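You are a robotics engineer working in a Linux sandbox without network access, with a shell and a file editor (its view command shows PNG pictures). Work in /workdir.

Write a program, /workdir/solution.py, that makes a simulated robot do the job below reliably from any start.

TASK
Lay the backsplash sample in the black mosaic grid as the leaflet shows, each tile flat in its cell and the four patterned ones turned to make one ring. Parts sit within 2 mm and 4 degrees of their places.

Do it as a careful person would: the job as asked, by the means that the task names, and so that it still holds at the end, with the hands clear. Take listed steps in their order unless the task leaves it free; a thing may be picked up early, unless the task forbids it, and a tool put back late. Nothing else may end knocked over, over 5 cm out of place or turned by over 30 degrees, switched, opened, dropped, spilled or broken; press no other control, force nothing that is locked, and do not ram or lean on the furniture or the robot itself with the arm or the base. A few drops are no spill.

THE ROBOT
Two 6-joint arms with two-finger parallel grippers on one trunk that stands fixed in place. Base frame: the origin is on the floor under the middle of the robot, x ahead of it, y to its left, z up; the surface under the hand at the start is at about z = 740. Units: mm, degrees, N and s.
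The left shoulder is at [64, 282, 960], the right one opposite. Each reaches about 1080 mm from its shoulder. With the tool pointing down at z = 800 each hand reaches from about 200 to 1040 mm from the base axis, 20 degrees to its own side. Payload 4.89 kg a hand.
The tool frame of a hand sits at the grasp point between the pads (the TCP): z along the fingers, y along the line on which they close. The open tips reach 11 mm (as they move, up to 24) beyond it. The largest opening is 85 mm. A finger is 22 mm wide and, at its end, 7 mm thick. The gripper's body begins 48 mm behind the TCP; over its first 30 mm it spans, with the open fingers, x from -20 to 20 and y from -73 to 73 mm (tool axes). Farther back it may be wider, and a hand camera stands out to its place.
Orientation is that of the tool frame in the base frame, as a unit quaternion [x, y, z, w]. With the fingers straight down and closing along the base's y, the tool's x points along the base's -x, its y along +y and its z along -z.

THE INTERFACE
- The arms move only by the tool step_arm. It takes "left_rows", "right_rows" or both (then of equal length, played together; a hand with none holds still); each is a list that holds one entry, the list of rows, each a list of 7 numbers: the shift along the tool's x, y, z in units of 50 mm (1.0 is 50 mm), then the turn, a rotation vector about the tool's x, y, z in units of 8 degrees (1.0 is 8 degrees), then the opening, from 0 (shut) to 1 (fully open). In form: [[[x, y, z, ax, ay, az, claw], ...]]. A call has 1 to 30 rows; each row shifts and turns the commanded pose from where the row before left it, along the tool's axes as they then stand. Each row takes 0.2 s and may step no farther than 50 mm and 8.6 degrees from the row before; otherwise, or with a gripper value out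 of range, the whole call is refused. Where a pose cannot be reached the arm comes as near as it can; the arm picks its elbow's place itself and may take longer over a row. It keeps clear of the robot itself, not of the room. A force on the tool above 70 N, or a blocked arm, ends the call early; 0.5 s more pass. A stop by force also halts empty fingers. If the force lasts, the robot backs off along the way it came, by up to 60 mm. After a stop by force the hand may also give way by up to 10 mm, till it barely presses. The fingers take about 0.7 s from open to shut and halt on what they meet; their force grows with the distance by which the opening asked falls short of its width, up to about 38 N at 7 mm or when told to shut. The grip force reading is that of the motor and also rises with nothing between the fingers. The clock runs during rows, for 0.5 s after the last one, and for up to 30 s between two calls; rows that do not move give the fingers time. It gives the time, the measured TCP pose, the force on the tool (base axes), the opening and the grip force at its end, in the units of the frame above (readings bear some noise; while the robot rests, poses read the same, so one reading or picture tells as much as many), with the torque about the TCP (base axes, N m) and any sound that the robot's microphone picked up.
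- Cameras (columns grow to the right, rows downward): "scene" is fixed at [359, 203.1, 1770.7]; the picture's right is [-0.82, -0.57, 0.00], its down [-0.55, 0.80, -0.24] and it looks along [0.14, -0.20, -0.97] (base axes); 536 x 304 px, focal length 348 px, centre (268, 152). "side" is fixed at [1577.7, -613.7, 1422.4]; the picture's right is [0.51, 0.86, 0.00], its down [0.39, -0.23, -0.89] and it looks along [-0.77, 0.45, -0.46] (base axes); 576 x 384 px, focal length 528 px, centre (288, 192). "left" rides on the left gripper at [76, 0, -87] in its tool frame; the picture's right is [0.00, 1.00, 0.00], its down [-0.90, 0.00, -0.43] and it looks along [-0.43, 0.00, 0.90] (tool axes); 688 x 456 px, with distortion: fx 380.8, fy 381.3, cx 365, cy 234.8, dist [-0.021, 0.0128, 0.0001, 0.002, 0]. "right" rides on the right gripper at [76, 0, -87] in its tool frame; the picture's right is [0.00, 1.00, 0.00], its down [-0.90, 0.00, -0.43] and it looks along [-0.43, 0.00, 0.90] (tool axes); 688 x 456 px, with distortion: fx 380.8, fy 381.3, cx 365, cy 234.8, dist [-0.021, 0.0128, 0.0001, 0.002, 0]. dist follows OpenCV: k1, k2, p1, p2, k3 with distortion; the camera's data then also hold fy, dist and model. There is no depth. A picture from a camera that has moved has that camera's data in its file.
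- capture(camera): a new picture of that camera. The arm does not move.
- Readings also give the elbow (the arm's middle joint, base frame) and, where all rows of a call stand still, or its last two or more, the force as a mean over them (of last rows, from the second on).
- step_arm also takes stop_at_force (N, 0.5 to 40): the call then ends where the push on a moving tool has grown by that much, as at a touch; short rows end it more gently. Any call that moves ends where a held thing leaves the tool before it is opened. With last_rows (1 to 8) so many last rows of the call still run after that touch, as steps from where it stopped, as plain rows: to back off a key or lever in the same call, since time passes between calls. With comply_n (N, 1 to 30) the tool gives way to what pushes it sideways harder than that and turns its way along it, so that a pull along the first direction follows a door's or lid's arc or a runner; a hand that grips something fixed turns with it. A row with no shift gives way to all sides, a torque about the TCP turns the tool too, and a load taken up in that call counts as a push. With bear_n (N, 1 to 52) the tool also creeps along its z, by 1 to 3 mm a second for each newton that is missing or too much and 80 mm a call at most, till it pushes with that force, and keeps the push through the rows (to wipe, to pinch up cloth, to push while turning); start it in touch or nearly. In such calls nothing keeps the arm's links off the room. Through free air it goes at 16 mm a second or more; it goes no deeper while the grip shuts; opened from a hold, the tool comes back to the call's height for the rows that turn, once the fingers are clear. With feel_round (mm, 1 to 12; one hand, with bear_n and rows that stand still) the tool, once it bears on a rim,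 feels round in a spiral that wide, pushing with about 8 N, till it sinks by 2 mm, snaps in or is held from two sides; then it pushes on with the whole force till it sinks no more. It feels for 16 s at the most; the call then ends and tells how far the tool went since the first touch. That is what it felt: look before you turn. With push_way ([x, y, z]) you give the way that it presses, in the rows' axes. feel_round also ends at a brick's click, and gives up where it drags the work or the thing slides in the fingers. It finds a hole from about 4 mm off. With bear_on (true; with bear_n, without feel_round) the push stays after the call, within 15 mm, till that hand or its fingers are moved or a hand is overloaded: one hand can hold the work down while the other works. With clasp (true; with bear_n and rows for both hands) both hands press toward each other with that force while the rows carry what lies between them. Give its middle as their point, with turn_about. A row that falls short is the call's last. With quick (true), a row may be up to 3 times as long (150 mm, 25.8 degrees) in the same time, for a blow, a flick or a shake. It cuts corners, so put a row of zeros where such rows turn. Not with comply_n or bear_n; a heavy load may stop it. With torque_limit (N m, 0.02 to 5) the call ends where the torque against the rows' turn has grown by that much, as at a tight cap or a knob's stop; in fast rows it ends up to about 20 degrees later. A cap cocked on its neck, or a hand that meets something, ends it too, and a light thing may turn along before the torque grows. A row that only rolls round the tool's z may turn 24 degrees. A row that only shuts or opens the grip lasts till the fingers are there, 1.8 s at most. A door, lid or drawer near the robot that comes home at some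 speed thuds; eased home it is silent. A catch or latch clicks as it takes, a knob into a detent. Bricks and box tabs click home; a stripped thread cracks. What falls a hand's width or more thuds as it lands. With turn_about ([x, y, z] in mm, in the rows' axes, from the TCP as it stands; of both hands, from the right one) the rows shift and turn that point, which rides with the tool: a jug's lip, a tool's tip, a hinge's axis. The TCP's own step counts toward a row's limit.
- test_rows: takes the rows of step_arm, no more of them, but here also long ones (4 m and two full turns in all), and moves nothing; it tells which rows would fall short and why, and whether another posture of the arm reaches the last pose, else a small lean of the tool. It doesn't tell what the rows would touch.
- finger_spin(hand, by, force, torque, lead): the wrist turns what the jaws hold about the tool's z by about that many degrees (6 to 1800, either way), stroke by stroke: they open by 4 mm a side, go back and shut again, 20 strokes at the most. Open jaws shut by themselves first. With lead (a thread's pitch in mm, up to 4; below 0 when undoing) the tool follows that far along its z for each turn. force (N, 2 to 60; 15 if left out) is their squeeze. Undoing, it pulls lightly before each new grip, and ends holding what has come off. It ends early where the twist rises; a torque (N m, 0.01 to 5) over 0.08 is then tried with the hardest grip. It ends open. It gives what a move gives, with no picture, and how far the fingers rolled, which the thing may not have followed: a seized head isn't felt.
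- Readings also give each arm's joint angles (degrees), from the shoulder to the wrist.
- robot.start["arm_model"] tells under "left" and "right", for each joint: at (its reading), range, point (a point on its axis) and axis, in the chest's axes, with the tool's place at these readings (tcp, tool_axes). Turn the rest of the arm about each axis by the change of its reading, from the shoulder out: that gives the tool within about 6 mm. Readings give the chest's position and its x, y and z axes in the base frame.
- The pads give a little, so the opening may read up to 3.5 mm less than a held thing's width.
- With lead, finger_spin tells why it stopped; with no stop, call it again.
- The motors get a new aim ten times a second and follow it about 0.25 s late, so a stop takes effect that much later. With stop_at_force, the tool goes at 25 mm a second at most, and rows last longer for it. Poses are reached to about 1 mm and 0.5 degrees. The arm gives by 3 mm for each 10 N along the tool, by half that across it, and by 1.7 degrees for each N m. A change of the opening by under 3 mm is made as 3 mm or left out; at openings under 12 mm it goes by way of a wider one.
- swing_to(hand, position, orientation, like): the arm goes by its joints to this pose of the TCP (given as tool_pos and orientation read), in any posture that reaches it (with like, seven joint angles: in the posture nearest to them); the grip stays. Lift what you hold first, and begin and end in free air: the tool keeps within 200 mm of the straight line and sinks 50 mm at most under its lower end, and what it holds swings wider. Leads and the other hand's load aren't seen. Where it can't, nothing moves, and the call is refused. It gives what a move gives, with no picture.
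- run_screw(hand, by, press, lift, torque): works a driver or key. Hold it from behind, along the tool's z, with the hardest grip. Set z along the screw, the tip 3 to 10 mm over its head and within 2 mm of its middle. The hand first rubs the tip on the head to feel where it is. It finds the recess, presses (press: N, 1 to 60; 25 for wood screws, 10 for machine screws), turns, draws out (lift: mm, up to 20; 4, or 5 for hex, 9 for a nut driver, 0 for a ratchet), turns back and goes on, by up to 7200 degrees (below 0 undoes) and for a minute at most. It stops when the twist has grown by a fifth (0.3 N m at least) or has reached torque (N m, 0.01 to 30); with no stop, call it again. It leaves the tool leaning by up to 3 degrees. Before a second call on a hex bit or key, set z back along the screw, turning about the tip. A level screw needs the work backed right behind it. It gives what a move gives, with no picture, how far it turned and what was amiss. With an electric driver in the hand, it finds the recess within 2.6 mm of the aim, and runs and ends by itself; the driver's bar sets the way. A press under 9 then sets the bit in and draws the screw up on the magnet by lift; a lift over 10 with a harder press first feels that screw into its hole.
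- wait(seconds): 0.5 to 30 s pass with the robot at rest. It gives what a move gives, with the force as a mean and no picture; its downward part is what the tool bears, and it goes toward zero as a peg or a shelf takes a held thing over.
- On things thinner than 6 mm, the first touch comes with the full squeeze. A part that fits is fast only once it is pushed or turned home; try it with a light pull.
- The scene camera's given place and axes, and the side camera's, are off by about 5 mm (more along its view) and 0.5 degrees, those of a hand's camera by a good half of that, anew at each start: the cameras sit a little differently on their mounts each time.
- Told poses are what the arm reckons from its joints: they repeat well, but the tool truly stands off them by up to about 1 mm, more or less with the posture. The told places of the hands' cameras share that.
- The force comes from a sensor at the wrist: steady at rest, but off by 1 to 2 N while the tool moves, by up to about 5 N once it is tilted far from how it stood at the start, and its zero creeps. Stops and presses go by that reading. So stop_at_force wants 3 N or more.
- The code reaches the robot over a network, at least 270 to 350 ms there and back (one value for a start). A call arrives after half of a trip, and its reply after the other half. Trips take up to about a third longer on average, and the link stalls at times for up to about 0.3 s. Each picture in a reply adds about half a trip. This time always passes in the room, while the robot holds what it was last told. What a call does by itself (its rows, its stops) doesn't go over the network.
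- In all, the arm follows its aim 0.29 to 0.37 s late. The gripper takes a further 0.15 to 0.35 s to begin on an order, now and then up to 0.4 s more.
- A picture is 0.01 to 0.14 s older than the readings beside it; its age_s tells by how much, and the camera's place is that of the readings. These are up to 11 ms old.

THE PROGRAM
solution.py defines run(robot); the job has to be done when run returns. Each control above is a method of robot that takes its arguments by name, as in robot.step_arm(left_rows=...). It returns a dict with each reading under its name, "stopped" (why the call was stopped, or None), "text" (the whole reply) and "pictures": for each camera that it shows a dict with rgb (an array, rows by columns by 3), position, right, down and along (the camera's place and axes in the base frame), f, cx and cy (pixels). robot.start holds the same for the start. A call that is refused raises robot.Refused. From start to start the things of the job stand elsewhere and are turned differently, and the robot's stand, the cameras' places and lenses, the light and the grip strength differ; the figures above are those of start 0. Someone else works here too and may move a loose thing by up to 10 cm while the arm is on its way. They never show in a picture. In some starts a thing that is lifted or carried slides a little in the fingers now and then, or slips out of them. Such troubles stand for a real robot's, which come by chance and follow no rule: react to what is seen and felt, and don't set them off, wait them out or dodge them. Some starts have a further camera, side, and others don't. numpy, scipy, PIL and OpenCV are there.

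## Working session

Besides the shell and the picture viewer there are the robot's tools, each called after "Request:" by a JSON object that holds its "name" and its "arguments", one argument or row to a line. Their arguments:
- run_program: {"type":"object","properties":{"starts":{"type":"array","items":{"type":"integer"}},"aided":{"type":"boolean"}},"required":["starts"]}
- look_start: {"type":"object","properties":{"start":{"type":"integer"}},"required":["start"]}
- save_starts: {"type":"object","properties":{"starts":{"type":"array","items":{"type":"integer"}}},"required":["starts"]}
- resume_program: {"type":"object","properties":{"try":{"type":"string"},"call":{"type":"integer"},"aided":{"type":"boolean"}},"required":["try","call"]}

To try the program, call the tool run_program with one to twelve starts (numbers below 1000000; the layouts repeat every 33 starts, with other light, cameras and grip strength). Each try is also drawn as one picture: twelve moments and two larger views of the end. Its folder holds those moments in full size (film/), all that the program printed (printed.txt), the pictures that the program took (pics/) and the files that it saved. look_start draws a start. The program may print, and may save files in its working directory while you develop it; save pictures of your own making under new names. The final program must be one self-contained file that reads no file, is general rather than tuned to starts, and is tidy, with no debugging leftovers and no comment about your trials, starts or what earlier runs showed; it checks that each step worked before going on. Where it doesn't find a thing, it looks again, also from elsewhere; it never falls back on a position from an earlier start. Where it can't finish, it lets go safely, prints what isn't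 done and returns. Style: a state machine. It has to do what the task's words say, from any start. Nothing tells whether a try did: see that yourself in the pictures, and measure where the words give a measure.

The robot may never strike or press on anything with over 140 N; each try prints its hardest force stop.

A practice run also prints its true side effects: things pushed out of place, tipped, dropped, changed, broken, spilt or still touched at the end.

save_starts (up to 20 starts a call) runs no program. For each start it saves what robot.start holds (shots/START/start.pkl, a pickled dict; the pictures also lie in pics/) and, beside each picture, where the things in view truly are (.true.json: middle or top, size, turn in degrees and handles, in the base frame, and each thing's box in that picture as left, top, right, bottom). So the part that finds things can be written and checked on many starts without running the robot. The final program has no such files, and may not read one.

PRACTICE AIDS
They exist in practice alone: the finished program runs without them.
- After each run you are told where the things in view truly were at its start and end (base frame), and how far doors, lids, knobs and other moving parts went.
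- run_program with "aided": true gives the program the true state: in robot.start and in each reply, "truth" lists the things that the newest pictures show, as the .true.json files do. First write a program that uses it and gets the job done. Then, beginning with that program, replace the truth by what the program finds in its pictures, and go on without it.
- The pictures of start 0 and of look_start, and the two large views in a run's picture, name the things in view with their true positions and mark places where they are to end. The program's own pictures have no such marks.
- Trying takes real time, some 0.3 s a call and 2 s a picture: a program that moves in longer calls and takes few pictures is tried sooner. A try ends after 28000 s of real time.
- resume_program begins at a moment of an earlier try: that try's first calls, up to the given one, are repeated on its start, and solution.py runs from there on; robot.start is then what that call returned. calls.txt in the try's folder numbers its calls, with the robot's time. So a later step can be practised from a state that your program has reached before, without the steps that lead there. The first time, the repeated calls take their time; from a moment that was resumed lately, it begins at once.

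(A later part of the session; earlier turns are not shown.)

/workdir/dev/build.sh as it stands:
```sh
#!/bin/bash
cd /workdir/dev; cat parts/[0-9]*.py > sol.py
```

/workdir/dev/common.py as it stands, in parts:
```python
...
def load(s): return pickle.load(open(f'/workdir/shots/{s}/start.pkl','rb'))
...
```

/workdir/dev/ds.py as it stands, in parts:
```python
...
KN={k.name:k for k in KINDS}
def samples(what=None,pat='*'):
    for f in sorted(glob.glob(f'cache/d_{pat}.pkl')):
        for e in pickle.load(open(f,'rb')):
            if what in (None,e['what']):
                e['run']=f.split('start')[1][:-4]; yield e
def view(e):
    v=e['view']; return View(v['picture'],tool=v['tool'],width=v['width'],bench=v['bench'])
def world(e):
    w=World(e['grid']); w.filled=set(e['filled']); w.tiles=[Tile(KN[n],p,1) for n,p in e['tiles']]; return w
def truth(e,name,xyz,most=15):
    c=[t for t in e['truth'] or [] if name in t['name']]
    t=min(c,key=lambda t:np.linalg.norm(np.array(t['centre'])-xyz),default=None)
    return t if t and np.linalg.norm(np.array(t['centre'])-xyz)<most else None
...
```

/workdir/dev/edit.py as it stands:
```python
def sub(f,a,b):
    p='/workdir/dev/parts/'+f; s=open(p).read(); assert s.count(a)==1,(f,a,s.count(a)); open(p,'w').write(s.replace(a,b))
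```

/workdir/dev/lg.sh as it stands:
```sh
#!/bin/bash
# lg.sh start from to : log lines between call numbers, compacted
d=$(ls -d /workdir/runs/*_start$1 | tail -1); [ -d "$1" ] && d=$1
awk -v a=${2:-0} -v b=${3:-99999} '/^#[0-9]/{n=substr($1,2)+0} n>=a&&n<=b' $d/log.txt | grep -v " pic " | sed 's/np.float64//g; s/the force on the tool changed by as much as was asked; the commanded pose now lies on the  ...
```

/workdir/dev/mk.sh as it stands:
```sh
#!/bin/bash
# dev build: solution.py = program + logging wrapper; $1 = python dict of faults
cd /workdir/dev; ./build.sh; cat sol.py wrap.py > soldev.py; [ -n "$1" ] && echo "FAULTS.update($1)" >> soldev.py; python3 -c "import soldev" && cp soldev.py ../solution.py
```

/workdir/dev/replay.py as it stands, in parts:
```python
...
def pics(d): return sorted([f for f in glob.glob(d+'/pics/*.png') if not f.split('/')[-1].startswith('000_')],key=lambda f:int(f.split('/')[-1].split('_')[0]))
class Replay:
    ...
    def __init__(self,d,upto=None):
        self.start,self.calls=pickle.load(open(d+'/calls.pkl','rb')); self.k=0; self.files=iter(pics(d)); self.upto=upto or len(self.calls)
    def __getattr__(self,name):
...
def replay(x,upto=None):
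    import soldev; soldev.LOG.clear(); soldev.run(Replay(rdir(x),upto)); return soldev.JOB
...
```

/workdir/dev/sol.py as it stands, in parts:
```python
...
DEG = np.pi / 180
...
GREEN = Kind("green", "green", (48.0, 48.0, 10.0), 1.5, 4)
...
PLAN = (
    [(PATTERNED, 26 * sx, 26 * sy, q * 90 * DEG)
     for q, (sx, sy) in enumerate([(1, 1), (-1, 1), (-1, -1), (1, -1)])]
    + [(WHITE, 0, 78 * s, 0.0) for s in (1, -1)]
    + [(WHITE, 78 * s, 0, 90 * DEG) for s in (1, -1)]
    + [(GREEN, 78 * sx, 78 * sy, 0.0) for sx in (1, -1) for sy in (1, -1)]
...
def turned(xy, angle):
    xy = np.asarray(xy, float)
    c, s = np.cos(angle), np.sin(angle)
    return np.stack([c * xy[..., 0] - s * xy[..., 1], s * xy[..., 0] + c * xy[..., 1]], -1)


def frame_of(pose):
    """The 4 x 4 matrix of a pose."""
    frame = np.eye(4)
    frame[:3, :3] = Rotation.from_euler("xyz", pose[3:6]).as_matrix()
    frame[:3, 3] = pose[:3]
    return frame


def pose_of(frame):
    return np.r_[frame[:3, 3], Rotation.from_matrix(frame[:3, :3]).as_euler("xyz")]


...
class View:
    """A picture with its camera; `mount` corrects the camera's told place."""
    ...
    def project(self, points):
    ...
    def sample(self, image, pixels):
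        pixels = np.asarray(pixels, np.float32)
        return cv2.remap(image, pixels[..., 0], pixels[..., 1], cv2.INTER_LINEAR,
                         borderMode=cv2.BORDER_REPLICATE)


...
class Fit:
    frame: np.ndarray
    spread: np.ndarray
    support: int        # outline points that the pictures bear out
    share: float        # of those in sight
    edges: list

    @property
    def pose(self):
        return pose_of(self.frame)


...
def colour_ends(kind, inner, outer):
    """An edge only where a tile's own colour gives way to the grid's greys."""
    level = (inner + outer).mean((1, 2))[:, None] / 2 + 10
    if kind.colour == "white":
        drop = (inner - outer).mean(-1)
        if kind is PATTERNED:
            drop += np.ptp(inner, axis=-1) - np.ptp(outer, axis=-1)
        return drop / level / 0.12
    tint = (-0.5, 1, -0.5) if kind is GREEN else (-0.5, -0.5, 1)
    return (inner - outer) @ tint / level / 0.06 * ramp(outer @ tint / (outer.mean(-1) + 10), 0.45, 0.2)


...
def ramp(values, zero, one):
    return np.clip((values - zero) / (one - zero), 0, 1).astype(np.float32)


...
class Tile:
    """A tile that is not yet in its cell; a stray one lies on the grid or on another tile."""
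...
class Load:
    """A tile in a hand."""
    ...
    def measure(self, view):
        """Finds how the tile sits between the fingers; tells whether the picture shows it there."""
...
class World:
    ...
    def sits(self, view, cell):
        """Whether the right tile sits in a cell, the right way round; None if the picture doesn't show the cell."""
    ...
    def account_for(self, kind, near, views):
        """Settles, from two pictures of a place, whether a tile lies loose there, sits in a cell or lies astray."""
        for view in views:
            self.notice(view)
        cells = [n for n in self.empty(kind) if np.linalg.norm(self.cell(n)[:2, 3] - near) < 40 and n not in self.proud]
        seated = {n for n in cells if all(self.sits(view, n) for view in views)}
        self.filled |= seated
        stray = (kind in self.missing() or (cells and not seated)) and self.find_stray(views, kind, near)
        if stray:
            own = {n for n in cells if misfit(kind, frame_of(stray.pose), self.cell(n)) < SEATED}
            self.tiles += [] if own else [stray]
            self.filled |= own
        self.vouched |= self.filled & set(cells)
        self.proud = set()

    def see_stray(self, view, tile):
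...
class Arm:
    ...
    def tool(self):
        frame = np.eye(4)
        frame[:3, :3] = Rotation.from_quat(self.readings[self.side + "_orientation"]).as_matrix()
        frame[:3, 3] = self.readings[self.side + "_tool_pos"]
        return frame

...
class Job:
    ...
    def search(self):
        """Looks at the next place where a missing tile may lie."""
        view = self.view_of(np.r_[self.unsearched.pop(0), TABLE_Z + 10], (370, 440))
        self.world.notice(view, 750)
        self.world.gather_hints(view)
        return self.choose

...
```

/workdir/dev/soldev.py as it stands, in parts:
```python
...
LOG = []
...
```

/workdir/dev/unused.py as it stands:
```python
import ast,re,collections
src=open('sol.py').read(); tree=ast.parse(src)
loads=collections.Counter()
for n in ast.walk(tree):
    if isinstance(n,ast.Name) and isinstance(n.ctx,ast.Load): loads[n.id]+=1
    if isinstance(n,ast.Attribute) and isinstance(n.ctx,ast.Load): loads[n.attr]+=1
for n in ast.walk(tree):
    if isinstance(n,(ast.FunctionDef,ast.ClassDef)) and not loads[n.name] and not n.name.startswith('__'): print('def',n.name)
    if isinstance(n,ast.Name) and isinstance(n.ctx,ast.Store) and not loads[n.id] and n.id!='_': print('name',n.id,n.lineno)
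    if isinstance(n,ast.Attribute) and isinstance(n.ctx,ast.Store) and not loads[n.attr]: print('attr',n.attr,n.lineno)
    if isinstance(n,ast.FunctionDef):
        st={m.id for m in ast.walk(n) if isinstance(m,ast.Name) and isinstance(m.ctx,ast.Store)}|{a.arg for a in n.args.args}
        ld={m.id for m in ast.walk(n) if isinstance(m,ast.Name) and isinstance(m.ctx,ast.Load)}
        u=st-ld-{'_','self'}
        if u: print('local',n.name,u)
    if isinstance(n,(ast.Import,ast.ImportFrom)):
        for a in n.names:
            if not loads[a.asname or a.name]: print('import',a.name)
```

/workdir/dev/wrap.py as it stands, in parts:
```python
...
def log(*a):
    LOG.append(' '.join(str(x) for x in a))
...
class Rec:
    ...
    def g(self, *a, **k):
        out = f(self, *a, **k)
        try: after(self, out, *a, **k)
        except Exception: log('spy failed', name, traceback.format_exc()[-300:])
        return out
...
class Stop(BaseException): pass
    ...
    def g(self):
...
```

```bash
cd /workdir/dev; python3 - <<'E'
from edit import sub
sub('30_find.py','''    return (inner - outer) @ tint / level / 0.06 * ramp(outer @ tint / (outer.mean(-1) + 10), 0.45, 0.2)
''','''    within, beyond = (side @ tint / (side.mean(-1) + 10) for side in (inner, outer))
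    return (inner - outer) @ tint / level / 0.06 * ramp(within, -0.04, 0.11) * ramp(beyond, 0.45, 0.2)
''')
sub('45_world.py','''        seated = {n for n in cells if all(self.sits(view, n) for view in views)}
''','''        verdicts = {n: [self.sits(view, n) for view in views] for n in cells}
        seated = {n for n in cells if all(verdicts[n])}
''')
sub('45_world.py','''            self.filled |= own
''','''            self.filled |= own
        else:
            self.filled |= {n for n in cells if any(verdicts[n])}
''')
E
./build.sh; cat > t35.py <<'E'
from ds import *
import sol
n=0;bad=[]
for e in samples('sits'):
    kind=PLAN[e['cell']][0]
    if kind is not GREEN or e['out'] is None: continue
    r=world(e).sits(view(e),e['cell']); n+=1
    if r!=e['out'] or not r: bad.append((e['run'],e['call'],e['cell'],e['out'],r))
print(n,bad)
R=[]
for e in samples('held'):
    k=KN[e['kind']]
    v=view(e); l=Load(Tile(k,np.zeros(6),1),e['quarter'],e['held'].copy()); ok=l.measure(v)
    sq=frame_of([0,0,0,0,0,e['quarter']*90*DEG])
    P=lambda h: np.round(pose_of(np.linalg.inv(frame_of([0,0,0,0,np.pi,0]))@h@sq)/[1,1,1,DEG,DEG,DEG],1)[[0,2,4]]
    if not ok or abs(P(l.held)[2])>3 and abs(P(e['held'])[2])<3:
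        t=truth(e,k.name,(v.tool@l.held)[:3,3])
        print(e['run'],e['call'],k.name[:5],ok,P(e['held']),P(e['out']),P(l.held),t and (t['tilt'],np.round((v.tool@l.held)[:3,3]-t['centre'],1)))
E
time python3 t35.py; grep -c runs dump.log
```

```text
494 [('21', 322, 9, False, False), ('21', 328, 9, False, False), ('6', 438, 11, False, False), ('6', 444, 11, False, False), ('9', 351, 9, False, False), ('9', 357, 9, False, False), ('9', 527, 11, False, False), ('71', 301, 10, False, False), ('71', 307, 10, False, False), ('81', 501, 8, False, False), ('82', 336, 10, False, False), ('82', 342, 10, False, False)]
6 209 patte True [ -0.4 -19.7   0.4] [ -0.6 -18.6  -6.3] [ -0.6 -18.6  -6.3] (6, array([ 0.5,  0.3, -0.6]))
6 702 blue  True [ -0.  -24.8  -2.5] [ -0.8 -24.5  -4. ] [ -0.9 -24.5  -4.4] None
71 295 green True [ -0.3 -19.6   0.1] [ -3.8 -20.3   8.3] [ -3.8 -20.3   8.3] (4, array([-3.1, -2.3,  4.6]))
81 538 blue  False [ -0.2 -26.1  -1.2] [ -0.2 -26.1  -1.2] [ -0.2 -26.1  -1.2] None
86 215 long  False [ 13.3 -15.5  -4.8] [ 13.3 -15.5  -4.8] [ 13.3 -15.5  -4.8] (10, array([-5.9, -7.7, -1.6]))
86 218 long  False [ 13.3 -15.5  -4.8] [ 13.3 -15.5  -4.8] [ 13.3 -15.5  -4.8] (10, array([-5.9, -7.6, -1.6]))
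86 221 long  False [ 13.3 -15.5  -4.8] [ 13.3 -15.5  -4.8] [ 13.3 -15.5  -4.8] (10, array([-5.9, -7.6, -1.3]))
201 179 long  False [  0.1 -19.4  -0. ] [  0.1 -19.4  -0. ] [  0.1 -19.4  -0. ] None
201 182 long  False [  0.1 -19.4  -0. ] [  0.1 -19.4  -0. ] [  0.1 -19.4  -0. ] None
201 185 long  False [  0.1 -19.4  -0. ] [  0.1 -19.4  -0. ] [  0.1 -19.4  -0. ] None
206 541 blue  True [ 22.3 -25.    0.1] [ 20.4 -25.2   0.5] [ 20.4 -27.5   3.7] None
206 620 blue  True [  0.7 -24.7   2.3] [  1.1 -24.9   4.6] [  1.1 -24.9   4.6] None
208 384 green True [ -0.4 -18.4   0.2] [  4.5 -18.3  14.3] [  4.5 -18.2  14.4] None
16
real	2m2.963s
user	2m0.065s
sys	0m1.134s
```

```bash
cd /workdir/dev; ./mk.sh; python3 unused.py; awk 'length>120{print FILENAME":"FNR": "length}' parts/*.py; cp soldev.py soldev025.py; python3 - <<'E'
import sys; sys.path.insert(0,'/workdir/dev')
import replay,soldev
J=replay.replay('../runs/024_start200',90); print(len(soldev.LOG), soldev.LOG[-3:])
E
```

```text
calls 90 pics 26 t 192 cpu 47
87 ['   grid [729.5, -5.8, 749.8, -0.0, 0.1, 132.5] n 648 share 0.90 ', '   sits 0 True mis 0.5 None', '#90 t=192 cpu=47 FEEL_SEAT ']
```

Request:
{"name": "run_program", "arguments": {
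  "starts": [210,211,212,213,214,215,216,217,218,219],
  "aided": false
}}

```text
start 210: the program ran to its end; ended at 982 s after 546 calls; force stops 0; side effects: none; picture: runs/025_start210/film.png
truly, at the start (base frame, mm): mosaic grid middle [810.0, -28.0, 750.0], turned -90.0 degrees; patterned tile middle [867.0, 229.0, 745.0], turned 143.0 degrees; long white tile middle [917.0, 148.0, 745.0], turned 0.0 degrees; green tile middle [746.0, 138.0, 745.0], turned -105.0 degrees; blue liner tile middle [766.0, 310.0, 748.0], turned 6.0 degrees; patterned tile middle [948.0, -190.0, 745.0], turned 96.0 degrees; long white tile middle [816.0, -216.0, 745.0], turned 175.0 degrees; green tile middle [858.0, -423.0, 745.0], turned -124.0 degrees; blue liner tile middle [676.0, -336.0, 748.0], turned -2.0 degrees; patterned tile middle [766.0, 233.0, 745.0], turned 2.0 degrees; long white tile middle [1002.0, 247.0, 745.0], turned -103.0 degrees; green tile middle [658.0, 252.0, 745.0], turned 154.0 degrees; blue liner tile middle [627.0, 9.0, 748.0], turned 78.0 degrees; patterned tile middle [922.0, -317.0, 745.0], turned -5.0 degrees; long white tile middle [819.0, -318.0, 745.0], turned 7.0 degrees; green tile middle [697.0, -221.0, 745.0], turned -61.0 degrees
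truly, at the end (base frame, mm): mosaic grid middle [808.0, -29.0, 750.0], turned -90.0 degrees; patterned tile middle [781.0, -55.0, 760.0], turned -180.0 degrees; long white tile middle [807.0, 48.0, 760.0], turned 0.0 degrees; green tile middle [729.0, 48.0, 760.0], turned -90.0 degrees; blue liner tile middle [695.0, -80.0, 763.0], turned 90.0 degrees; patterned tile middle [781.0, -4.0, 760.0], turned 90.0 degrees; long white tile middle [807.0, -106.0, 760.0], turned -180.0 degrees; green tile middle [885.0, -107.0, 760.0], turned -90.0 degrees; blue liner tile middle [694.0, 22.0, 763.0], turned -90.0 degrees; patterned tile middle [833.0, -3.0, 760.0], turned 0.0 degrees; long white tile middle [730.0, -29.0, 760.0], turned -90.0 degrees; green tile middle [885.0, 50.0, 760.0], turned -180.0 degrees; blue liner tile middle [920.0, 24.0, 763.0], turned 90.0 degrees; patterned tile middle [833.0, -55.0, 760.0], turned -90.0 degrees; long white tile middle [885.0, -28.0, 760.0], turned 90.0 degrees; green tile middle [729.0, -107.0, 760.0], turned -90.0 degrees
Done: all tiles are laid.
calls 546 pics 86 t 981 cpu 80

start 211: the program ran to its end; ended at 954 s after 523 calls; force stops 0; side effects: none; picture: runs/025_start211/film.png
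truly, at the start (base frame, mm): mosaic grid middle [570.0, 75.0, 750.0], turned -5.0 degrees; patterned tile middle [402.0, -7.0, 745.0], turned 0.0 degrees; long white tile middle [402.0, 98.0, 745.0], turned 90.0 degrees; green tile middle [390.0, -84.0, 745.0], turned 88.0 degrees; blue liner tile middle [279.0, -63.0, 748.0], turned 29.0 degrees; patterned tile middle [767.0, 196.0, 745.0], turned -67.0 degrees; long white tile middle [803.0, 67.0, 745.0], turned 113.0 degrees; green tile middle [749.0, -104.0, 745.0], turned 0.0 degrees; blue liner tile middle [887.0, -13.0, 748.0], turned 92.0 degrees; patterned tile middle [645.0, -118.0, 745.0], turned -163.0 degrees; long white tile middle [322.0, 46.0, 745.0], turned -111.0 degrees; green tile middle [327.0, 174.0, 745.0], turned 78.0 degrees; blue liner tile middle [241.0, 145.0, 748.0], turned -114.0 degrees; patterned tile middle [980.0, 123.0, 745.0], turned 31.0 degrees; long white tile middle [871.0, 195.0, 745.0], turned 87.0 degrees; green tile middle [953.0, -18.0, 745.0], turned 100.0 degrees
truly, at the end (base frame, mm): mosaic grid middle [570.0, 75.0, 750.0], turned -5.0 degrees; patterned tile middle [598.0, 98.0, 760.0], turned -5.0 degrees; long white tile middle [492.0, 81.0, 760.0], turned 86.0 degrees; green tile middle [486.0, 3.0, 760.0], turned 86.0 degrees; blue liner tile middle [631.0, 185.0, 763.0], turned -5.0 degrees; patterned tile middle [593.0, 47.0, 760.0], turned -94.0 degrees; long white tile middle [563.0, -3.0, 760.0], turned 176.0 degrees; green tile middle [498.0, 158.0, 760.0], turned -5.0 degrees; blue liner tile middle [613.0, -42.0, 763.0], turned 175.0 degrees; patterned tile middle [542.0, 50.0, 760.0], turned 176.0 degrees; long white tile middle [576.0,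 152.0, 760.0], turned 175.0 degrees; green tile middle [641.0, -9.0, 760.0], turned 86.0 degrees; blue liner tile middle [509.0, -34.0, 763.0], turned 175.0 degrees; patterned tile middle [546.0, 102.0, 760.0], turned 85.0 degrees; long white tile middle [647.0, 68.0, 760.0], turned 86.0 degrees; green tile middle [654.0, 147.0, 760.0], turned 85.0 degrees
drag_tile: the fingers meet nothing within -8.6 mm of the expected height
Done: all tiles are laid.
calls 523 pics 80 t 954 cpu 87

start 212: the program ran to its end; ended at 890 s after 523 calls; force stops 0; side effects: none; picture: runs/025_start212/film.png
truly, at the start (base frame, mm): mosaic grid middle [812.0, -15.0, 750.0], turned -92.0 degrees; patterned tile middle [743.0, 155.0, 745.0], turned -81.0 degrees; long white tile middle [848.0, 148.0, 745.0], turned 0.0 degrees; green tile middle [664.0, 148.0, 745.0], turned -90.0 degrees; blue liner tile middle [686.0, 309.0, 748.0], turned -161.0 degrees; patterned tile middle [722.0, -349.0, 745.0], turned -179.0 degrees; long white tile middle [883.0, -191.0, 745.0], turned 1.0 degrees; green tile middle [620.0, -79.0, 745.0], turned 86.0 degrees; blue liner tile middle [737.0, -204.0, 748.0], turned 62.0 degrees; patterned tile middle [715.0, 226.0, 745.0], turned 5.0 degrees; long white tile middle [879.0, 228.0, 745.0], turned 16.0 degrees; green tile middle [640.0, 235.0, 745.0], turned 1.0 degrees; blue liner tile middle [876.0, 305.0, 748.0], turned -178.0 degrees; patterned tile middle [916.0, -460.0, 745.0], turned 29.0 degrees; long white tile middle [855.0, -267.0, 745.0], turned -1.0 degrees; green tile middle [642.0, -203.0, 745.0], turned -39.0 degrees
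truly, at the end (base frame, mm): mosaic grid middle [802.0, -15.0, 750.0], turned -92.0 degrees; patterned tile middle [827.0, -41.0, 760.0], turned -92.0 degrees; long white tile middle [799.0, -92.0, 760.0], turned -2.0 degrees; green tile middle [882.0, 61.0, 760.0], turned -92.0 degrees; blue liner tile middle [691.0, 40.0, 763.0], turned -92.0 degrees; patterned tile middle [775.0, -39.0, 760.0], turned 178.0 degrees; long white tile middle [879.0, -18.0, 760.0], turned 88.0 degrees; green tile middle [721.0, -89.0, 760.0], turned 88.0 degrees; blue liner tile middle [913.0, -70.0, 763.0], turned 88.0 degrees; patterned tile middle [828.0, 11.0, 760.0], turned -2.0 degrees; long white tile middle [725.0, -12.0, 760.0], turned 88.0 degrees; green tile middle [726.0, 65.0, 760.0], turned -2.0 degrees; blue liner tile middle [917.0, 34.0, 763.0], turned -92.0 degrees; patterned tile middle [776.0, 12.0, 760.0], turned 88.0 degrees; long white tile middle [804.0, 63.0, 760.0], turned -2.0 degrees; green tile middle [877.0, -96.0, 760.0], turned -2.0 degrees
Done: all tiles are laid.
calls 523 pics 83 t 890 cpu 75

start 213: the program ran to its end; ended at 1144 s after 655 calls; force stops 0; side effects: none; picture: runs/025_start213/film.png
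truly, at the start (base frame, mm): mosaic grid middle [869.0, -22.0, 750.0], turned -89.0 degrees; patterned tile middle [788.0, 150.0, 745.0], turned -72.0 degrees; long white tile middle [934.0, 153.0, 745.0], turned -2.0 degrees; green tile middle [678.0, 115.0, 745.0], turned -7.0 degrees; blue liner tile middle [773.0, 291.0, 748.0], turned -3.0 degrees; patterned tile middle [860.0, -324.0, 745.0], turned 9.0 degrees; long white tile middle [963.0, -203.0, 745.0], turned 168.0 degrees; green tile middle [887.0, -426.0, 745.0], turned -6.0 degrees; blue liner tile middle [761.0, -396.0, 748.0], turned -148.0 degrees; patterned tile middle [786.0, 228.0, 745.0], turned -8.0 degrees; long white tile middle [904.0, 232.0, 745.0], turned 13.0 degrees; green tile middle [698.0, 198.0, 745.0], turned -138.0 degrees; blue liner tile middle [974.0, 318.0, 748.0], turned 166.0 degrees; patterned tile middle [781.0, -281.0, 745.0], turned -83.0 degrees; long white tile middle [1015.0, -278.0, 745.0], turned -1.0 degrees; green tile middle [856.0, -207.0, 745.0], turned 66.0 degrees
truly, at the end (base frame, mm): mosaic grid middle [864.0, -18.0, 750.0], turned -90.0 degrees; patterned tile middle [889.0, -43.0, 760.0], turned -90.0 degrees; long white tile middle [864.0, -95.0, 760.0], turned 0.0 degrees; green tile middle [787.0, -96.0, 760.0], turned -90.0 degrees; blue liner tile middle [751.0, -70.0, 763.0], turned -90.0 degrees; patterned tile middle [837.0, 8.0, 760.0], turned 90.0 degrees; long white tile middle [786.0, -18.0, 760.0], turned 90.0 degrees; green tile middle [785.0, 59.0, 760.0], turned 0.0 degrees; blue liner tile middle [977.0, -70.0, 763.0], turned 90.0 degrees; patterned tile middle [889.0, 9.0, 760.0], turned 0.0 degrees; long white tile middle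 [863.0, 60.0, 760.0], turned 0.0 degrees; green tile middle [941.0, 61.0, 760.0], turned -180.0 degrees; blue liner tile middle [976.0, 36.0, 763.0], turned 90.0 degrees; patterned tile middle [838.0, -43.0, 760.0], turned -180.0 degrees; long white tile middle [941.0, -17.0, 760.0], turned 90.0 degrees; green tile middle [942.0, -96.0, 760.0], turned 0.0 degrees
pick: the green tile left the hand
pick: the green tile left the hand
pick: the patterned tile left the hand
pick: the fingers stay 4.8 mm short of their grasp
Done: all tiles are laid.
calls 655 pics 102 t 1144 cpu 98

start 214: the program ran to its end; ended at 914 s after 492 calls; force stops 0; side effects: none; picture: runs/025_start214/film.png
truly, at the start (base frame, mm): mosaic grid middle [588.0, 87.0, 750.0], turned -1.0 degrees; patterned tile middle [334.0, -11.0, 745.0], turned 176.0 degrees; long white tile middle [409.0, 45.0, 745.0], turned 88.0 degrees; green tile middle [399.0, -92.0, 745.0], turned 89.0 degrees; blue liner tile middle [260.0, -80.0, 748.0], turned 102.0 degrees; patterned tile middle [759.0, -71.0, 745.0], turned 176.0 degrees; long white tile middle [779.0, 22.0, 745.0], turned 94.0 degrees; green tile middle [987.0, 105.0, 745.0], turned -143.0 degrees; blue liner tile middle [608.0, -105.0, 748.0], turned 22.0 degrees; patterned tile middle [336.0, 71.0, 745.0], turned -1.0 degrees; long white tile middle [391.0, 199.0, 745.0], turned -27.0 degrees; green tile middle [319.0, -99.0, 745.0], turned 4.0 degrees; blue liner tile middle [275.0, 187.0, 748.0], turned 86.0 degrees; patterned tile middle [882.0, -97.0, 745.0], turned -5.0 degrees; long white tile middle [865.0, 24.0, 745.0], turned 79.0 degrees; green tile middle [950.0, -20.0, 745.0], turned 162.0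 degrees
truly, at the end (base frame, mm): mosaic grid middle [588.0, 87.0, 750.0], turned -1.0 degrees; patterned tile middle [563.0, 113.0, 760.0], turned 89.0 degrees; long white tile middle [666.0, 86.0, 760.0], turned 89.0 degrees; green tile middle [667.0, 164.0, 760.0], turned 89.0 degrees; blue liner tile middle [640.0, 199.0, 763.0], turned 179.0 degrees; patterned tile middle [561.0, 61.0, 760.0], turned 179.0 degrees; long white tile middle [510.0, 88.0, 760.0], turned 89.0 degrees; green tile middle [511.0, 166.0, 760.0], turned -91.0 degrees; blue liner tile middle [535.0, -27.0, 763.0], turned -1.0 degrees; patterned tile middle [614.0, 113.0, 760.0], turned -1.0 degrees; long white tile middle [589.0, 164.0, 760.0], turned -1.0 degrees; green tile middle [664.0, 8.0, 760.0], turned -1.0 degrees; blue liner tile middle [538.0, 202.0, 763.0], turned 0.0 degrees; patterned tile middle [613.0, 61.0, 760.0], turned -90.0 degrees; long white tile middle [587.0, 9.0, 760.0], turned -1.0 degrees; green tile middle [509.0, 10.0, 760.0], turned 179.0 degrees
pick: the patterned tile left the hand
Done: all tiles are laid.
calls 492 pics 74 t 913 cpu 72

start 215: the program ran to its end; ended at 1356 s after 696 calls; force stops 0; side effects: none; picture: runs/025_start215/film.png
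truly, at the start (base frame, mm): mosaic grid middle [628.0, 10.0, 750.0], turned 0.0 degrees; patterned tile middle [452.0, -36.0, 745.0], turned 24.0 degrees; long white tile middle [453.0, 77.0, 745.0], turned 91.0 degrees; green tile middle [454.0, -150.0, 745.0], turned -4.0 degrees; blue liner tile middle [282.0, -88.0, 748.0], turned 88.0 degrees; patterned tile middle [799.0, -39.0, 745.0], turned -52.0 degrees; long white tile middle [909.0, 2.0, 745.0], turned -176.0 degrees; green tile middle [819.0, -165.0, 745.0], turned -91.0 degrees; blue liner tile middle [1046.0, 69.0, 748.0], turned 97.0 degrees; patterned tile middle [337.0, -58.0, 745.0], turned 79.0 degrees; long white tile middle [374.0, 71.0, 745.0], turned 81.0 degrees; green tile middle [375.0, -148.0, 745.0], turned 60.0 degrees; blue liner tile middle [303.0, 134.0, 748.0], turned 82.0 degrees; patterned tile middle [960.0, -128.0, 745.0], turned -100.0 degrees; long white tile middle [921.0, 112.0, 745.0], turned -96.0 degrees; green tile middle [643.0, -168.0, 745.0], turned 0.0 degrees
truly, at the end (base frame, mm): mosaic grid middle [628.0, 10.0, 750.0], turned 0.0 degrees; patterned tile middle [654.0, 36.0, 760.0], turned 0.0 degrees; long white tile middle [550.0, 10.0, 760.0], turned 90.0 degrees; green tile middle [550.0, -68.0, 760.0], turned 0.0 degrees; blue liner tile middle [679.0, 123.0, 763.0], turned 0.0 degrees; patterned tile middle [654.0, -16.0, 760.0], turned -90.0 degrees; long white tile middle [628.0, -68.0, 760.0], turned -180.0 degrees; green tile middle [707.0, -68.0, 760.0], turned -90.0 degrees; blue liner tile middle [577.0, -104.0, 763.0], turned -180.0 degrees; patterned tile middle [602.0, 36.0, 760.0], turned 90.0 degrees; long white tile middle [706.0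, 10.0, 760.0], turned 90.0 degrees; green tile middle [550.0, 87.0, 760.0], turned 90.0 degrees; blue liner tile middle [577.0, 123.0, 763.0], turned 0.0 degrees; patterned tile middle [602.0, -16.0, 760.0], turned 180.0 degrees; long white tile middle [628.0, 88.0, 760.0], turned -180.0 degrees; green tile middle [707.0, 88.0, 760.0], turned 0.0 degrees
lay: the patterned tile stays 3.2 mm short of its place
lay: the patterned tile stays 2.8 mm short of its place
lay: the patterned tile stays 2.9 mm short of its place
carry: the patterned tile left the hand
carry: the green tile left the hand
lay: the blue liner tile stays 2.8 mm short of its place
lay: the blue liner tile stays 5.7 mm short of its place
lay: the blue liner tile stays 3.7 mm short of its place
choose: no way to lay a blue liner tile
choose: no way to lay a blue liner tile
Done: all tiles are laid.
calls 696 pics 120 t 1356 cpu 165

start 216: the program ran to its end; ended at 934 s after 545 calls; force stops 0; side effects: none; picture: runs/025_start216/film.png
truly, at the start (base frame, mm): mosaic grid middle [828.0, -42.0, 750.0], turned -90.0 degrees; patterned tile middle [727.0, 152.0, 745.0], turned -129.0 degrees; long white tile middle [831.0, 123.0, 745.0], turned -7.0 degrees; green tile middle [635.0, 136.0, 745.0], turned 154.0 degrees; blue liner tile middle [707.0, 301.0, 748.0], turned 9.0 degrees; patterned tile middle [743.0, -204.0, 745.0], turned -90.0 degrees; long white tile middle [848.0, -204.0, 745.0], turned 0.0 degrees; green tile middle [644.0, -205.0, 745.0], turned -104.0 degrees; blue liner tile middle [866.0, -413.0, 748.0], turned 17.0 degrees; patterned tile middle [953.0, 217.0, 745.0], turned 110.0 degrees; long white tile middle [795.0, 233.0, 745.0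], turned 8.0 degrees; green tile middle [645.0, 232.0, 745.0], turned -89.0 degrees; blue liner tile middle [857.0, 302.0, 748.0], turned 11.0 degrees; patterned tile middle [938.0, -338.0, 745.0], turned -78.0 degrees; long white tile middle [863.0, -299.0, 745.0], turned 81.0 degrees; green tile middle [660.0, -298.0, 745.0], turned 83.0 degrees
truly, at the end (base frame, mm): mosaic grid middle [824.0, -42.0, 750.0], turned -91.0 degrees; patterned tile middle [797.0, -67.0, 760.0], turned 179.0 degrees; long white tile middle [824.0, 36.0, 760.0], turned -1.0 degrees; green tile middle [744.0, -118.0, 760.0], turned 179.0 degrees; blue liner tile middle [937.0, 9.0, 763.0], turned 89.0 degrees; patterned tile middle [849.0, -68.0, 760.0], turned -91.0 degrees; long white tile middle [822.0, -119.0, 760.0], turned -1.0 degrees; green tile middle [902.0, 36.0, 760.0], turned -91.0 degrees; blue liner tile middle [936.0, -96.0, 763.0], turned 89.0 degrees; patterned tile middle [797.0, -16.0, 760.0], turned 89.0 degrees; long white tile middle [746.0, -41.0, 760.0], turned 89.0 degrees; green tile middle [746.0, 37.0, 760.0], turned -91.0 degrees; blue liner tile middle [711.0, 11.0, 763.0], turned 89.0 degrees; patterned tile middle [849.0, -16.0, 760.0], turned -1.0 degrees; long white tile middle [901.0, -43.0, 760.0], turned 89.0 degrees; green tile middle [900.0, -122.0, 760.0], turned 89.0 degrees
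lay: the blue liner tile stays 3.0 mm short of its place
lay: the blue liner tile stays 2.5 mm short of its place
lay: the blue liner tile stays 2.7 mm short of its place
Done: all tiles are laid.
calls 545 pics 85 t 934 cpu 77

start 217: the program ran to its end; ended at 885 s after 506 calls; force stops 0; side effects: none; picture: runs/025_start217/film.png
truly, at the start (base frame, mm): mosaic grid middle [578.0, 60.0, 750.0], turned 0.0 degrees; patterned tile middle [396.0, 0.0, 745.0], turned -1.0 degrees; long white tile middle [399.0, 122.0, 745.0], turned -99.0 degrees; green tile middle [402.0, -80.0, 745.0], turned 158.0 degrees; blue liner tile middle [248.0, -40.0, 748.0], turned 84.0 degrees; patterned tile middle [564.0, -128.0, 745.0], turned 177.0 degrees; long white tile middle [752.0, 50.0, 745.0], turned -109.0 degrees; green tile middle [739.0, -54.0, 745.0], turned -165.0 degrees; blue liner tile middle [921.0, -103.0, 748.0], turned -21.0 degrees; patterned tile middle [315.0, -11.0, 745.0], turned 103.0 degrees; long white tile middle [323.0, 86.0, 745.0], turned 87.0 degrees; green tile middle [305.0, -102.0, 745.0], turned -7.0 degrees; blue liner tile middle [239.0, 124.0, 748.0], turned 90.0 degrees; patterned tile middle [819.0, -71.0, 745.0], turned -107.0 degrees; long white tile middle [773.0, 190.0, 745.0], turned 120.0 degrees; green tile middle [881.0, 216.0, 745.0], turned 50.0 degrees
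truly, at the end (base frame, mm): mosaic grid middle [578.0, 60.0, 750.0], turned 0.0 degrees; patterned tile middle [604.0, 86.0, 760.0], turned 0.0 degrees; long white tile middle [500.0, 59.0, 760.0], turned -90.0 degrees; green tile middle [500.0, 138.0, 760.0], turned 180.0 degrees; blue liner tile middle [629.0, -54.0, 763.0], turned 0.0 degrees; patterned tile middle [552.0, 34.0, 760.0], turned 180.0 degrees; long white tile middle [578.0, -18.0, 760.0], turned -180.0 degrees; green tile middle [656.0, 138.0, 760.0], turned 179.0 degrees; blue liner tile middle [525.0, -54.0, 763.0], turned 0.0 degrees; patterned tile middle [552.0, 86.0, 760.0], turned 90.0 degrees; long white tile middle [656.0, 60.0, 760.0], turned 90.0 degrees; green tile middle [656.0, -18.0, 760.0], turned 0.0 degrees; blue liner tile middle [629.0, 174.0, 763.0], turned 0.0 degrees; patterned tile middle [604.0, 34.0, 760.0], turned -90.0 degrees; long white tile middle [578.0, 138.0, 760.0], turned 180.0 degrees; green tile middle [500.0, -18.0, 760.0], turned 90.0 degrees
carry: the patterned tile left the hand
pick: the patterned tile left the hand
lay: the patterned tile stays 3.3 mm short of its place
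lay: the blue liner tile stays 2.7 mm short of its place
Done: all tiles are laid.
calls 506 pics 79 t 884 cpu 76

start 218: the program ran to its end; ended at 1025 s after 589 calls; force stops 0; side effects: none; picture: runs/025_start218/film.png
truly, at the start (base frame, mm): mosaic grid middle [747.0, 3.0, 750.0], turned -40.0 degrees; patterned tile middle [575.0, 85.0, 745.0], turned -36.0 degrees; long white tile middle [657.0, 168.0, 745.0], turned 40.0 degrees; green tile middle [519.0, -49.0, 745.0], turned -46.0 degrees; blue liner tile middle [414.0, 146.0, 748.0], turned 42.0 degrees; patterned tile middle [814.0, -192.0, 745.0], turned -50.0 degrees; long white tile middle [873.0, -116.0, 745.0], turned 47.0 degrees; green tile middle [684.0, -205.0, 745.0], turned -43.0 degrees; blue liner tile middle [1095.0, -243.0, 748.0], turned -13.0 degrees; patterned tile middle [516.0, 130.0, 745.0], turned 24.0 degrees; long white tile middle [589.0, 198.0, 745.0], turned 45.0 degrees; green tile middle [428.0, 55.0, 745.0], turned 127.0 degrees; blue liner tile middle [578.0, 271.0, 748.0], turned 46.0 degrees; patterned tile middle [613.0, -141.0, 745.0], turned 69.0 degrees; long white tile middle [905.0, -230.0, 745.0], turned -127.0 degrees; green tile middle [747.0, -255.0, 745.0], turned -50.0 degrees
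truly, at the end (base frame, mm): mosaic grid middle [747.0, 3.0, 750.0], turned -40.0 degrees; patterned tile middle [750.0, -34.0, 760.0], turned -130.0 degrees; long white tile middle [697.0, -56.0, 760.0], turned -40.0 degrees; green tile middle [636.0, -6.0, 760.0], turned -40.0 degrees; blue liner tile middle [781.0, 123.0, 763.0], turned -40.0 degrees; patterned tile middle [783.0, 6.0, 760.0], turned -41.0 degrees; long white tile middle [807.0, -47.0, 760.0], turned 50.0 degrees; green tile middle [756.0, -106.0, 760.0], turned -40.0 degrees; blue liner tile middle [860.0, 56.0, 763.0], turned -40.0 degrees; patterned tile middle [744.0, 39.0, 760.0], turned 50.0 degrees; long white tile middle [797.0, 62.0, 760.0], turned -40.0 degrees; green tile middle [857.0, 12.0, 760.0], turned 140.0 degrees; blue liner tile middle [634.0, -50.0, 763.0], turned -40.0 degrees; patterned tile middle [710.0, 0.0, 760.0], turned 140.0 degrees; long white tile middle [688.0, 53.0, 760.0], turned -130.0 degrees; green tile middle [738.0, 113.0, 760.0], turned -40.0 degrees
pick: the fingers stay 4.8 mm short of their grasp
carry: the patterned tile left the hand
drag_tile: the fingers meet nothing within 6.7 mm of the expected height
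pick: the patterned tile left the hand
carry: the blue liner tile left the hand
Done: all tiles are laid.
calls 589 pics 93 t 1025 cpu 93

start 219: the program ran to its end; ended at 961 s after 553 calls; force stops 0; side effects: none; picture: runs/025_start219/film.png
truly, at the start (base frame, mm): mosaic grid middle [628.0, 10.0, 750.0], turned 0.0 degrees; patterned tile middle [344.0, 208.0, 745.0], turned -148.0 degrees; long white tile middle [461.0, -33.0, 745.0], turned -91.0 degrees; green tile middle [467.0, -132.0, 745.0], turned 88.0 degrees; blue liner tile middle [356.0, -188.0, 748.0], turned 3.0 degrees; patterned tile middle [714.0, -177.0, 745.0], turned -81.0 degrees; long white tile middle [808.0, 32.0, 745.0], turned 79.0 degrees; green tile middle [827.0, -129.0, 745.0], turned -59.0 degrees; blue liner tile middle [999.0, -126.0, 748.0], turned 76.0 degrees; patterned tile middle [430.0, 150.0, 745.0], turned -168.0 degrees; long white tile middle [369.0, 41.0, 745.0], turned 93.0 degrees; green tile middle [353.0, -77.0, 745.0], turned -11.0 degrees; blue liner tile middle [290.0, -13.0, 748.0], turned 94.0 degrees; patterned tile middle [1038.0, 87.0, 745.0], turned -36.0 degrees; long white tile middle [905.0, 124.0, 745.0], turned 89.0 degrees; green tile middle [923.0, -112.0, 745.0], turned -173.0 degrees
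truly, at the end (base frame, mm): mosaic grid middle [641.0, 65.0, 750.0], turned 1.0 degrees; patterned tile middle [615.0, 38.0, 760.0], turned -179.0 degrees; long white tile middle [719.0, 66.0, 760.0], turned -89.0 degrees; green tile middle [718.0, 144.0, 760.0], turned 91.0 degrees; blue liner tile middle [587.0, 177.0, 763.0], turned 1.0 degrees; patterned tile middle [668.0, 39.0, 760.0], turned -89.0 degrees; long white tile middle [643.0, -13.0, 760.0], turned 1.0 degrees; green tile middle [562.0, 141.0, 760.0], turned -89.0 degrees; blue liner tile middle [692.0, 179.0, 763.0], turned -179.0 degrees; patterned tile middle [615.0, 90.0, 760.0], turned 91.0 degrees; long white tile middle [563.0, 63.0, 760.0], turned 91.0 degrees; green tile middle [721.0, -12.0, 760.0], turned 1.0 degrees; blue liner tile middle [696.0, -49.0, 763.0], turned -179.0 degrees; patterned tile middle [667.0, 91.0, 760.0], turned 1.0 degrees; long white tile middle [640.0, 143.0, 760.0], turned 1.0 degrees; green tile middle [565.0, -14.0, 760.0], turned -179.0 degrees
pick: the patterned tile left the hand
lay: the blue liner tile stays 2.8 mm short of its place
Done: all tiles are laid.
calls 553 pics 86 t 960 cpu 80
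```

```bash
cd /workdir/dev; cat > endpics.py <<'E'
# endpics.py run : the grid from above, redrawn from the scene camera's last film frame / last inspect picture
import sys,glob,re,pickle,cv2,numpy as np
from sol import *
from replay import pics
ims=[]
for d in sorted(glob.glob(f'../runs/{sys.argv[1]}_*')):
    L=open(d+'/log.txt').read().split('\n'); k=max(i for i,l in enumerate(L) if ' INSPECT' in l and any(' pic ' in m for m in L[i+1:i+3]))
    call=int(next(l for l in L[k:] if ' pic ' in l).split()[0][1:]); g=eval(re.search(r'\[.*?\]',next(l for l in L[k:] if l.startswith('   grid ['))) [0])
    st,calls=pickle.load(open(d+'/calls.pkl','rb')); fs=iter(pics(d))
    for n,(name,a,r) in enumerate(calls,1):
        for c,p in r['pictures'].items():
            f=next(fs)
            if n==call: v=View({**p,'rgb':cv2.imread(f)})
    xy=np.stack(np.meshgrid(np.arange(-125,125,1.),np.arange(145,-145,-1.)),-1)
    P=np.dstack([g[:2]+turned(xy,g[5]*DEG),np.full(xy.shape[:2],767.)])
    im=v.sample(v.rgb,v.project(P)); im=(im*200/np.percentile(im,97)).clip(0,255).astype(np.uint8)
    cv2.putText(im,d.split('start')[1],(105,12),0,.45,(0,255,255),1); ims.append(im)
while len(ims)%5: ims.append(ims[0]*0)
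cv2.imwrite('o.png',np.vstack([np.hstack(ims[i:i+5]) for i in range(0,len(ims),5)]))
E
python3 endpics.py 025; grep -c MOVE_GRID ../runs/025_start219/log.txt; for s in 216 217 219 215; do echo == $s; ./lg.sh $s 0 9999 120 | grep -B7 "liner tile stays" | grep "held\|feel \|  grid" | tail -9; done
```

```text
0
== 216
   held True [0.6 -0.8 -25.6 0.0 2.4 -0.3] 
   grid [741.3 -42.2 750.4 0.1 0.2 89.4] n 170 share 0.83 
   feel 3.0 at [627.6 9.2 793.3 0.2 2.3 89.7] F [0.5 0.4 1.1]
   held True [0.4 -1.0 -26.1 0.0 1.6 -0.1] 
   grid [741.2 -42.3 750.4 0.1 0.1 89.4] n 137 share 0.94 
   feel 2.5 at [627.4 9.6 792.6 -0.1 1.4 89.7] F [0.1 0.8 0.5]
   held True [1.0 -1.0 -26.6 0.0 1.5 -0.1] 
   grid [741.5 -41.9 750.3 0.1 0.2 89.5] n 206 share 0.85 
   feel 2.7 at [627.2 9.6 792.8 0.1 1.4 89.7] F [0.5 0.6 0.6]
== 217
   held True [0.9 0.9 -25.2 -0.0 2.0 0.1] 
   grid [578.2 61.0 750.2 -0.1 0.2 -0.3] n 170 share 0.91 
   feel 2.7 at [628.2 -53.9 792.9 2.2 -0.1 -0.3] F [0.1 -0.3 0.6]
== 219
   held True [1.7 -1.0 -26.0 0.0 2.1 0.1] 
   grid [641.4 64.5 750.2 -0.1 -0.0 1.2] n 89 share 0.52 
   feel 2.8 at [589.4 176.3 793.0 -2.1 0.1 181.1] F [-1.0 -0.7 1.7]
== 215
   held True [-3.4 -1.1 -25.2 0.0 1.5 0.0] 
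   grid [627.1 8.7 749.7 0.1 0.1 -0.0] n 173 share 1.00 
   feel 2.8 at [676.7 -105.7 792.9 -1.3 0.1 -179.8] F [0.0 1.0 0.2]
   held True [-1.8 -1.2 -25.9 -0.0 2.6 0.1] 
   grid [626.9 8.8 749.8 0.1 0.1 -0.0] n 171 share 0.98 
   feel 5.7 at [678.8 -106.5 796.0 -2.7 0.2 -179.9] F [-0.4 1.2 -0.3]
   held True [-3.2 -1.1 -25.9 -0.0 1.1 0.0] 
   grid [627.0 8.4 749.8 0.1 0.2 -0.0] n 180 share 0.98 
   feel 3.7 at [676.6 -106.3 793.7 -1.0 -0.0 -179.9] F [0.1 1.6 0.5]
```

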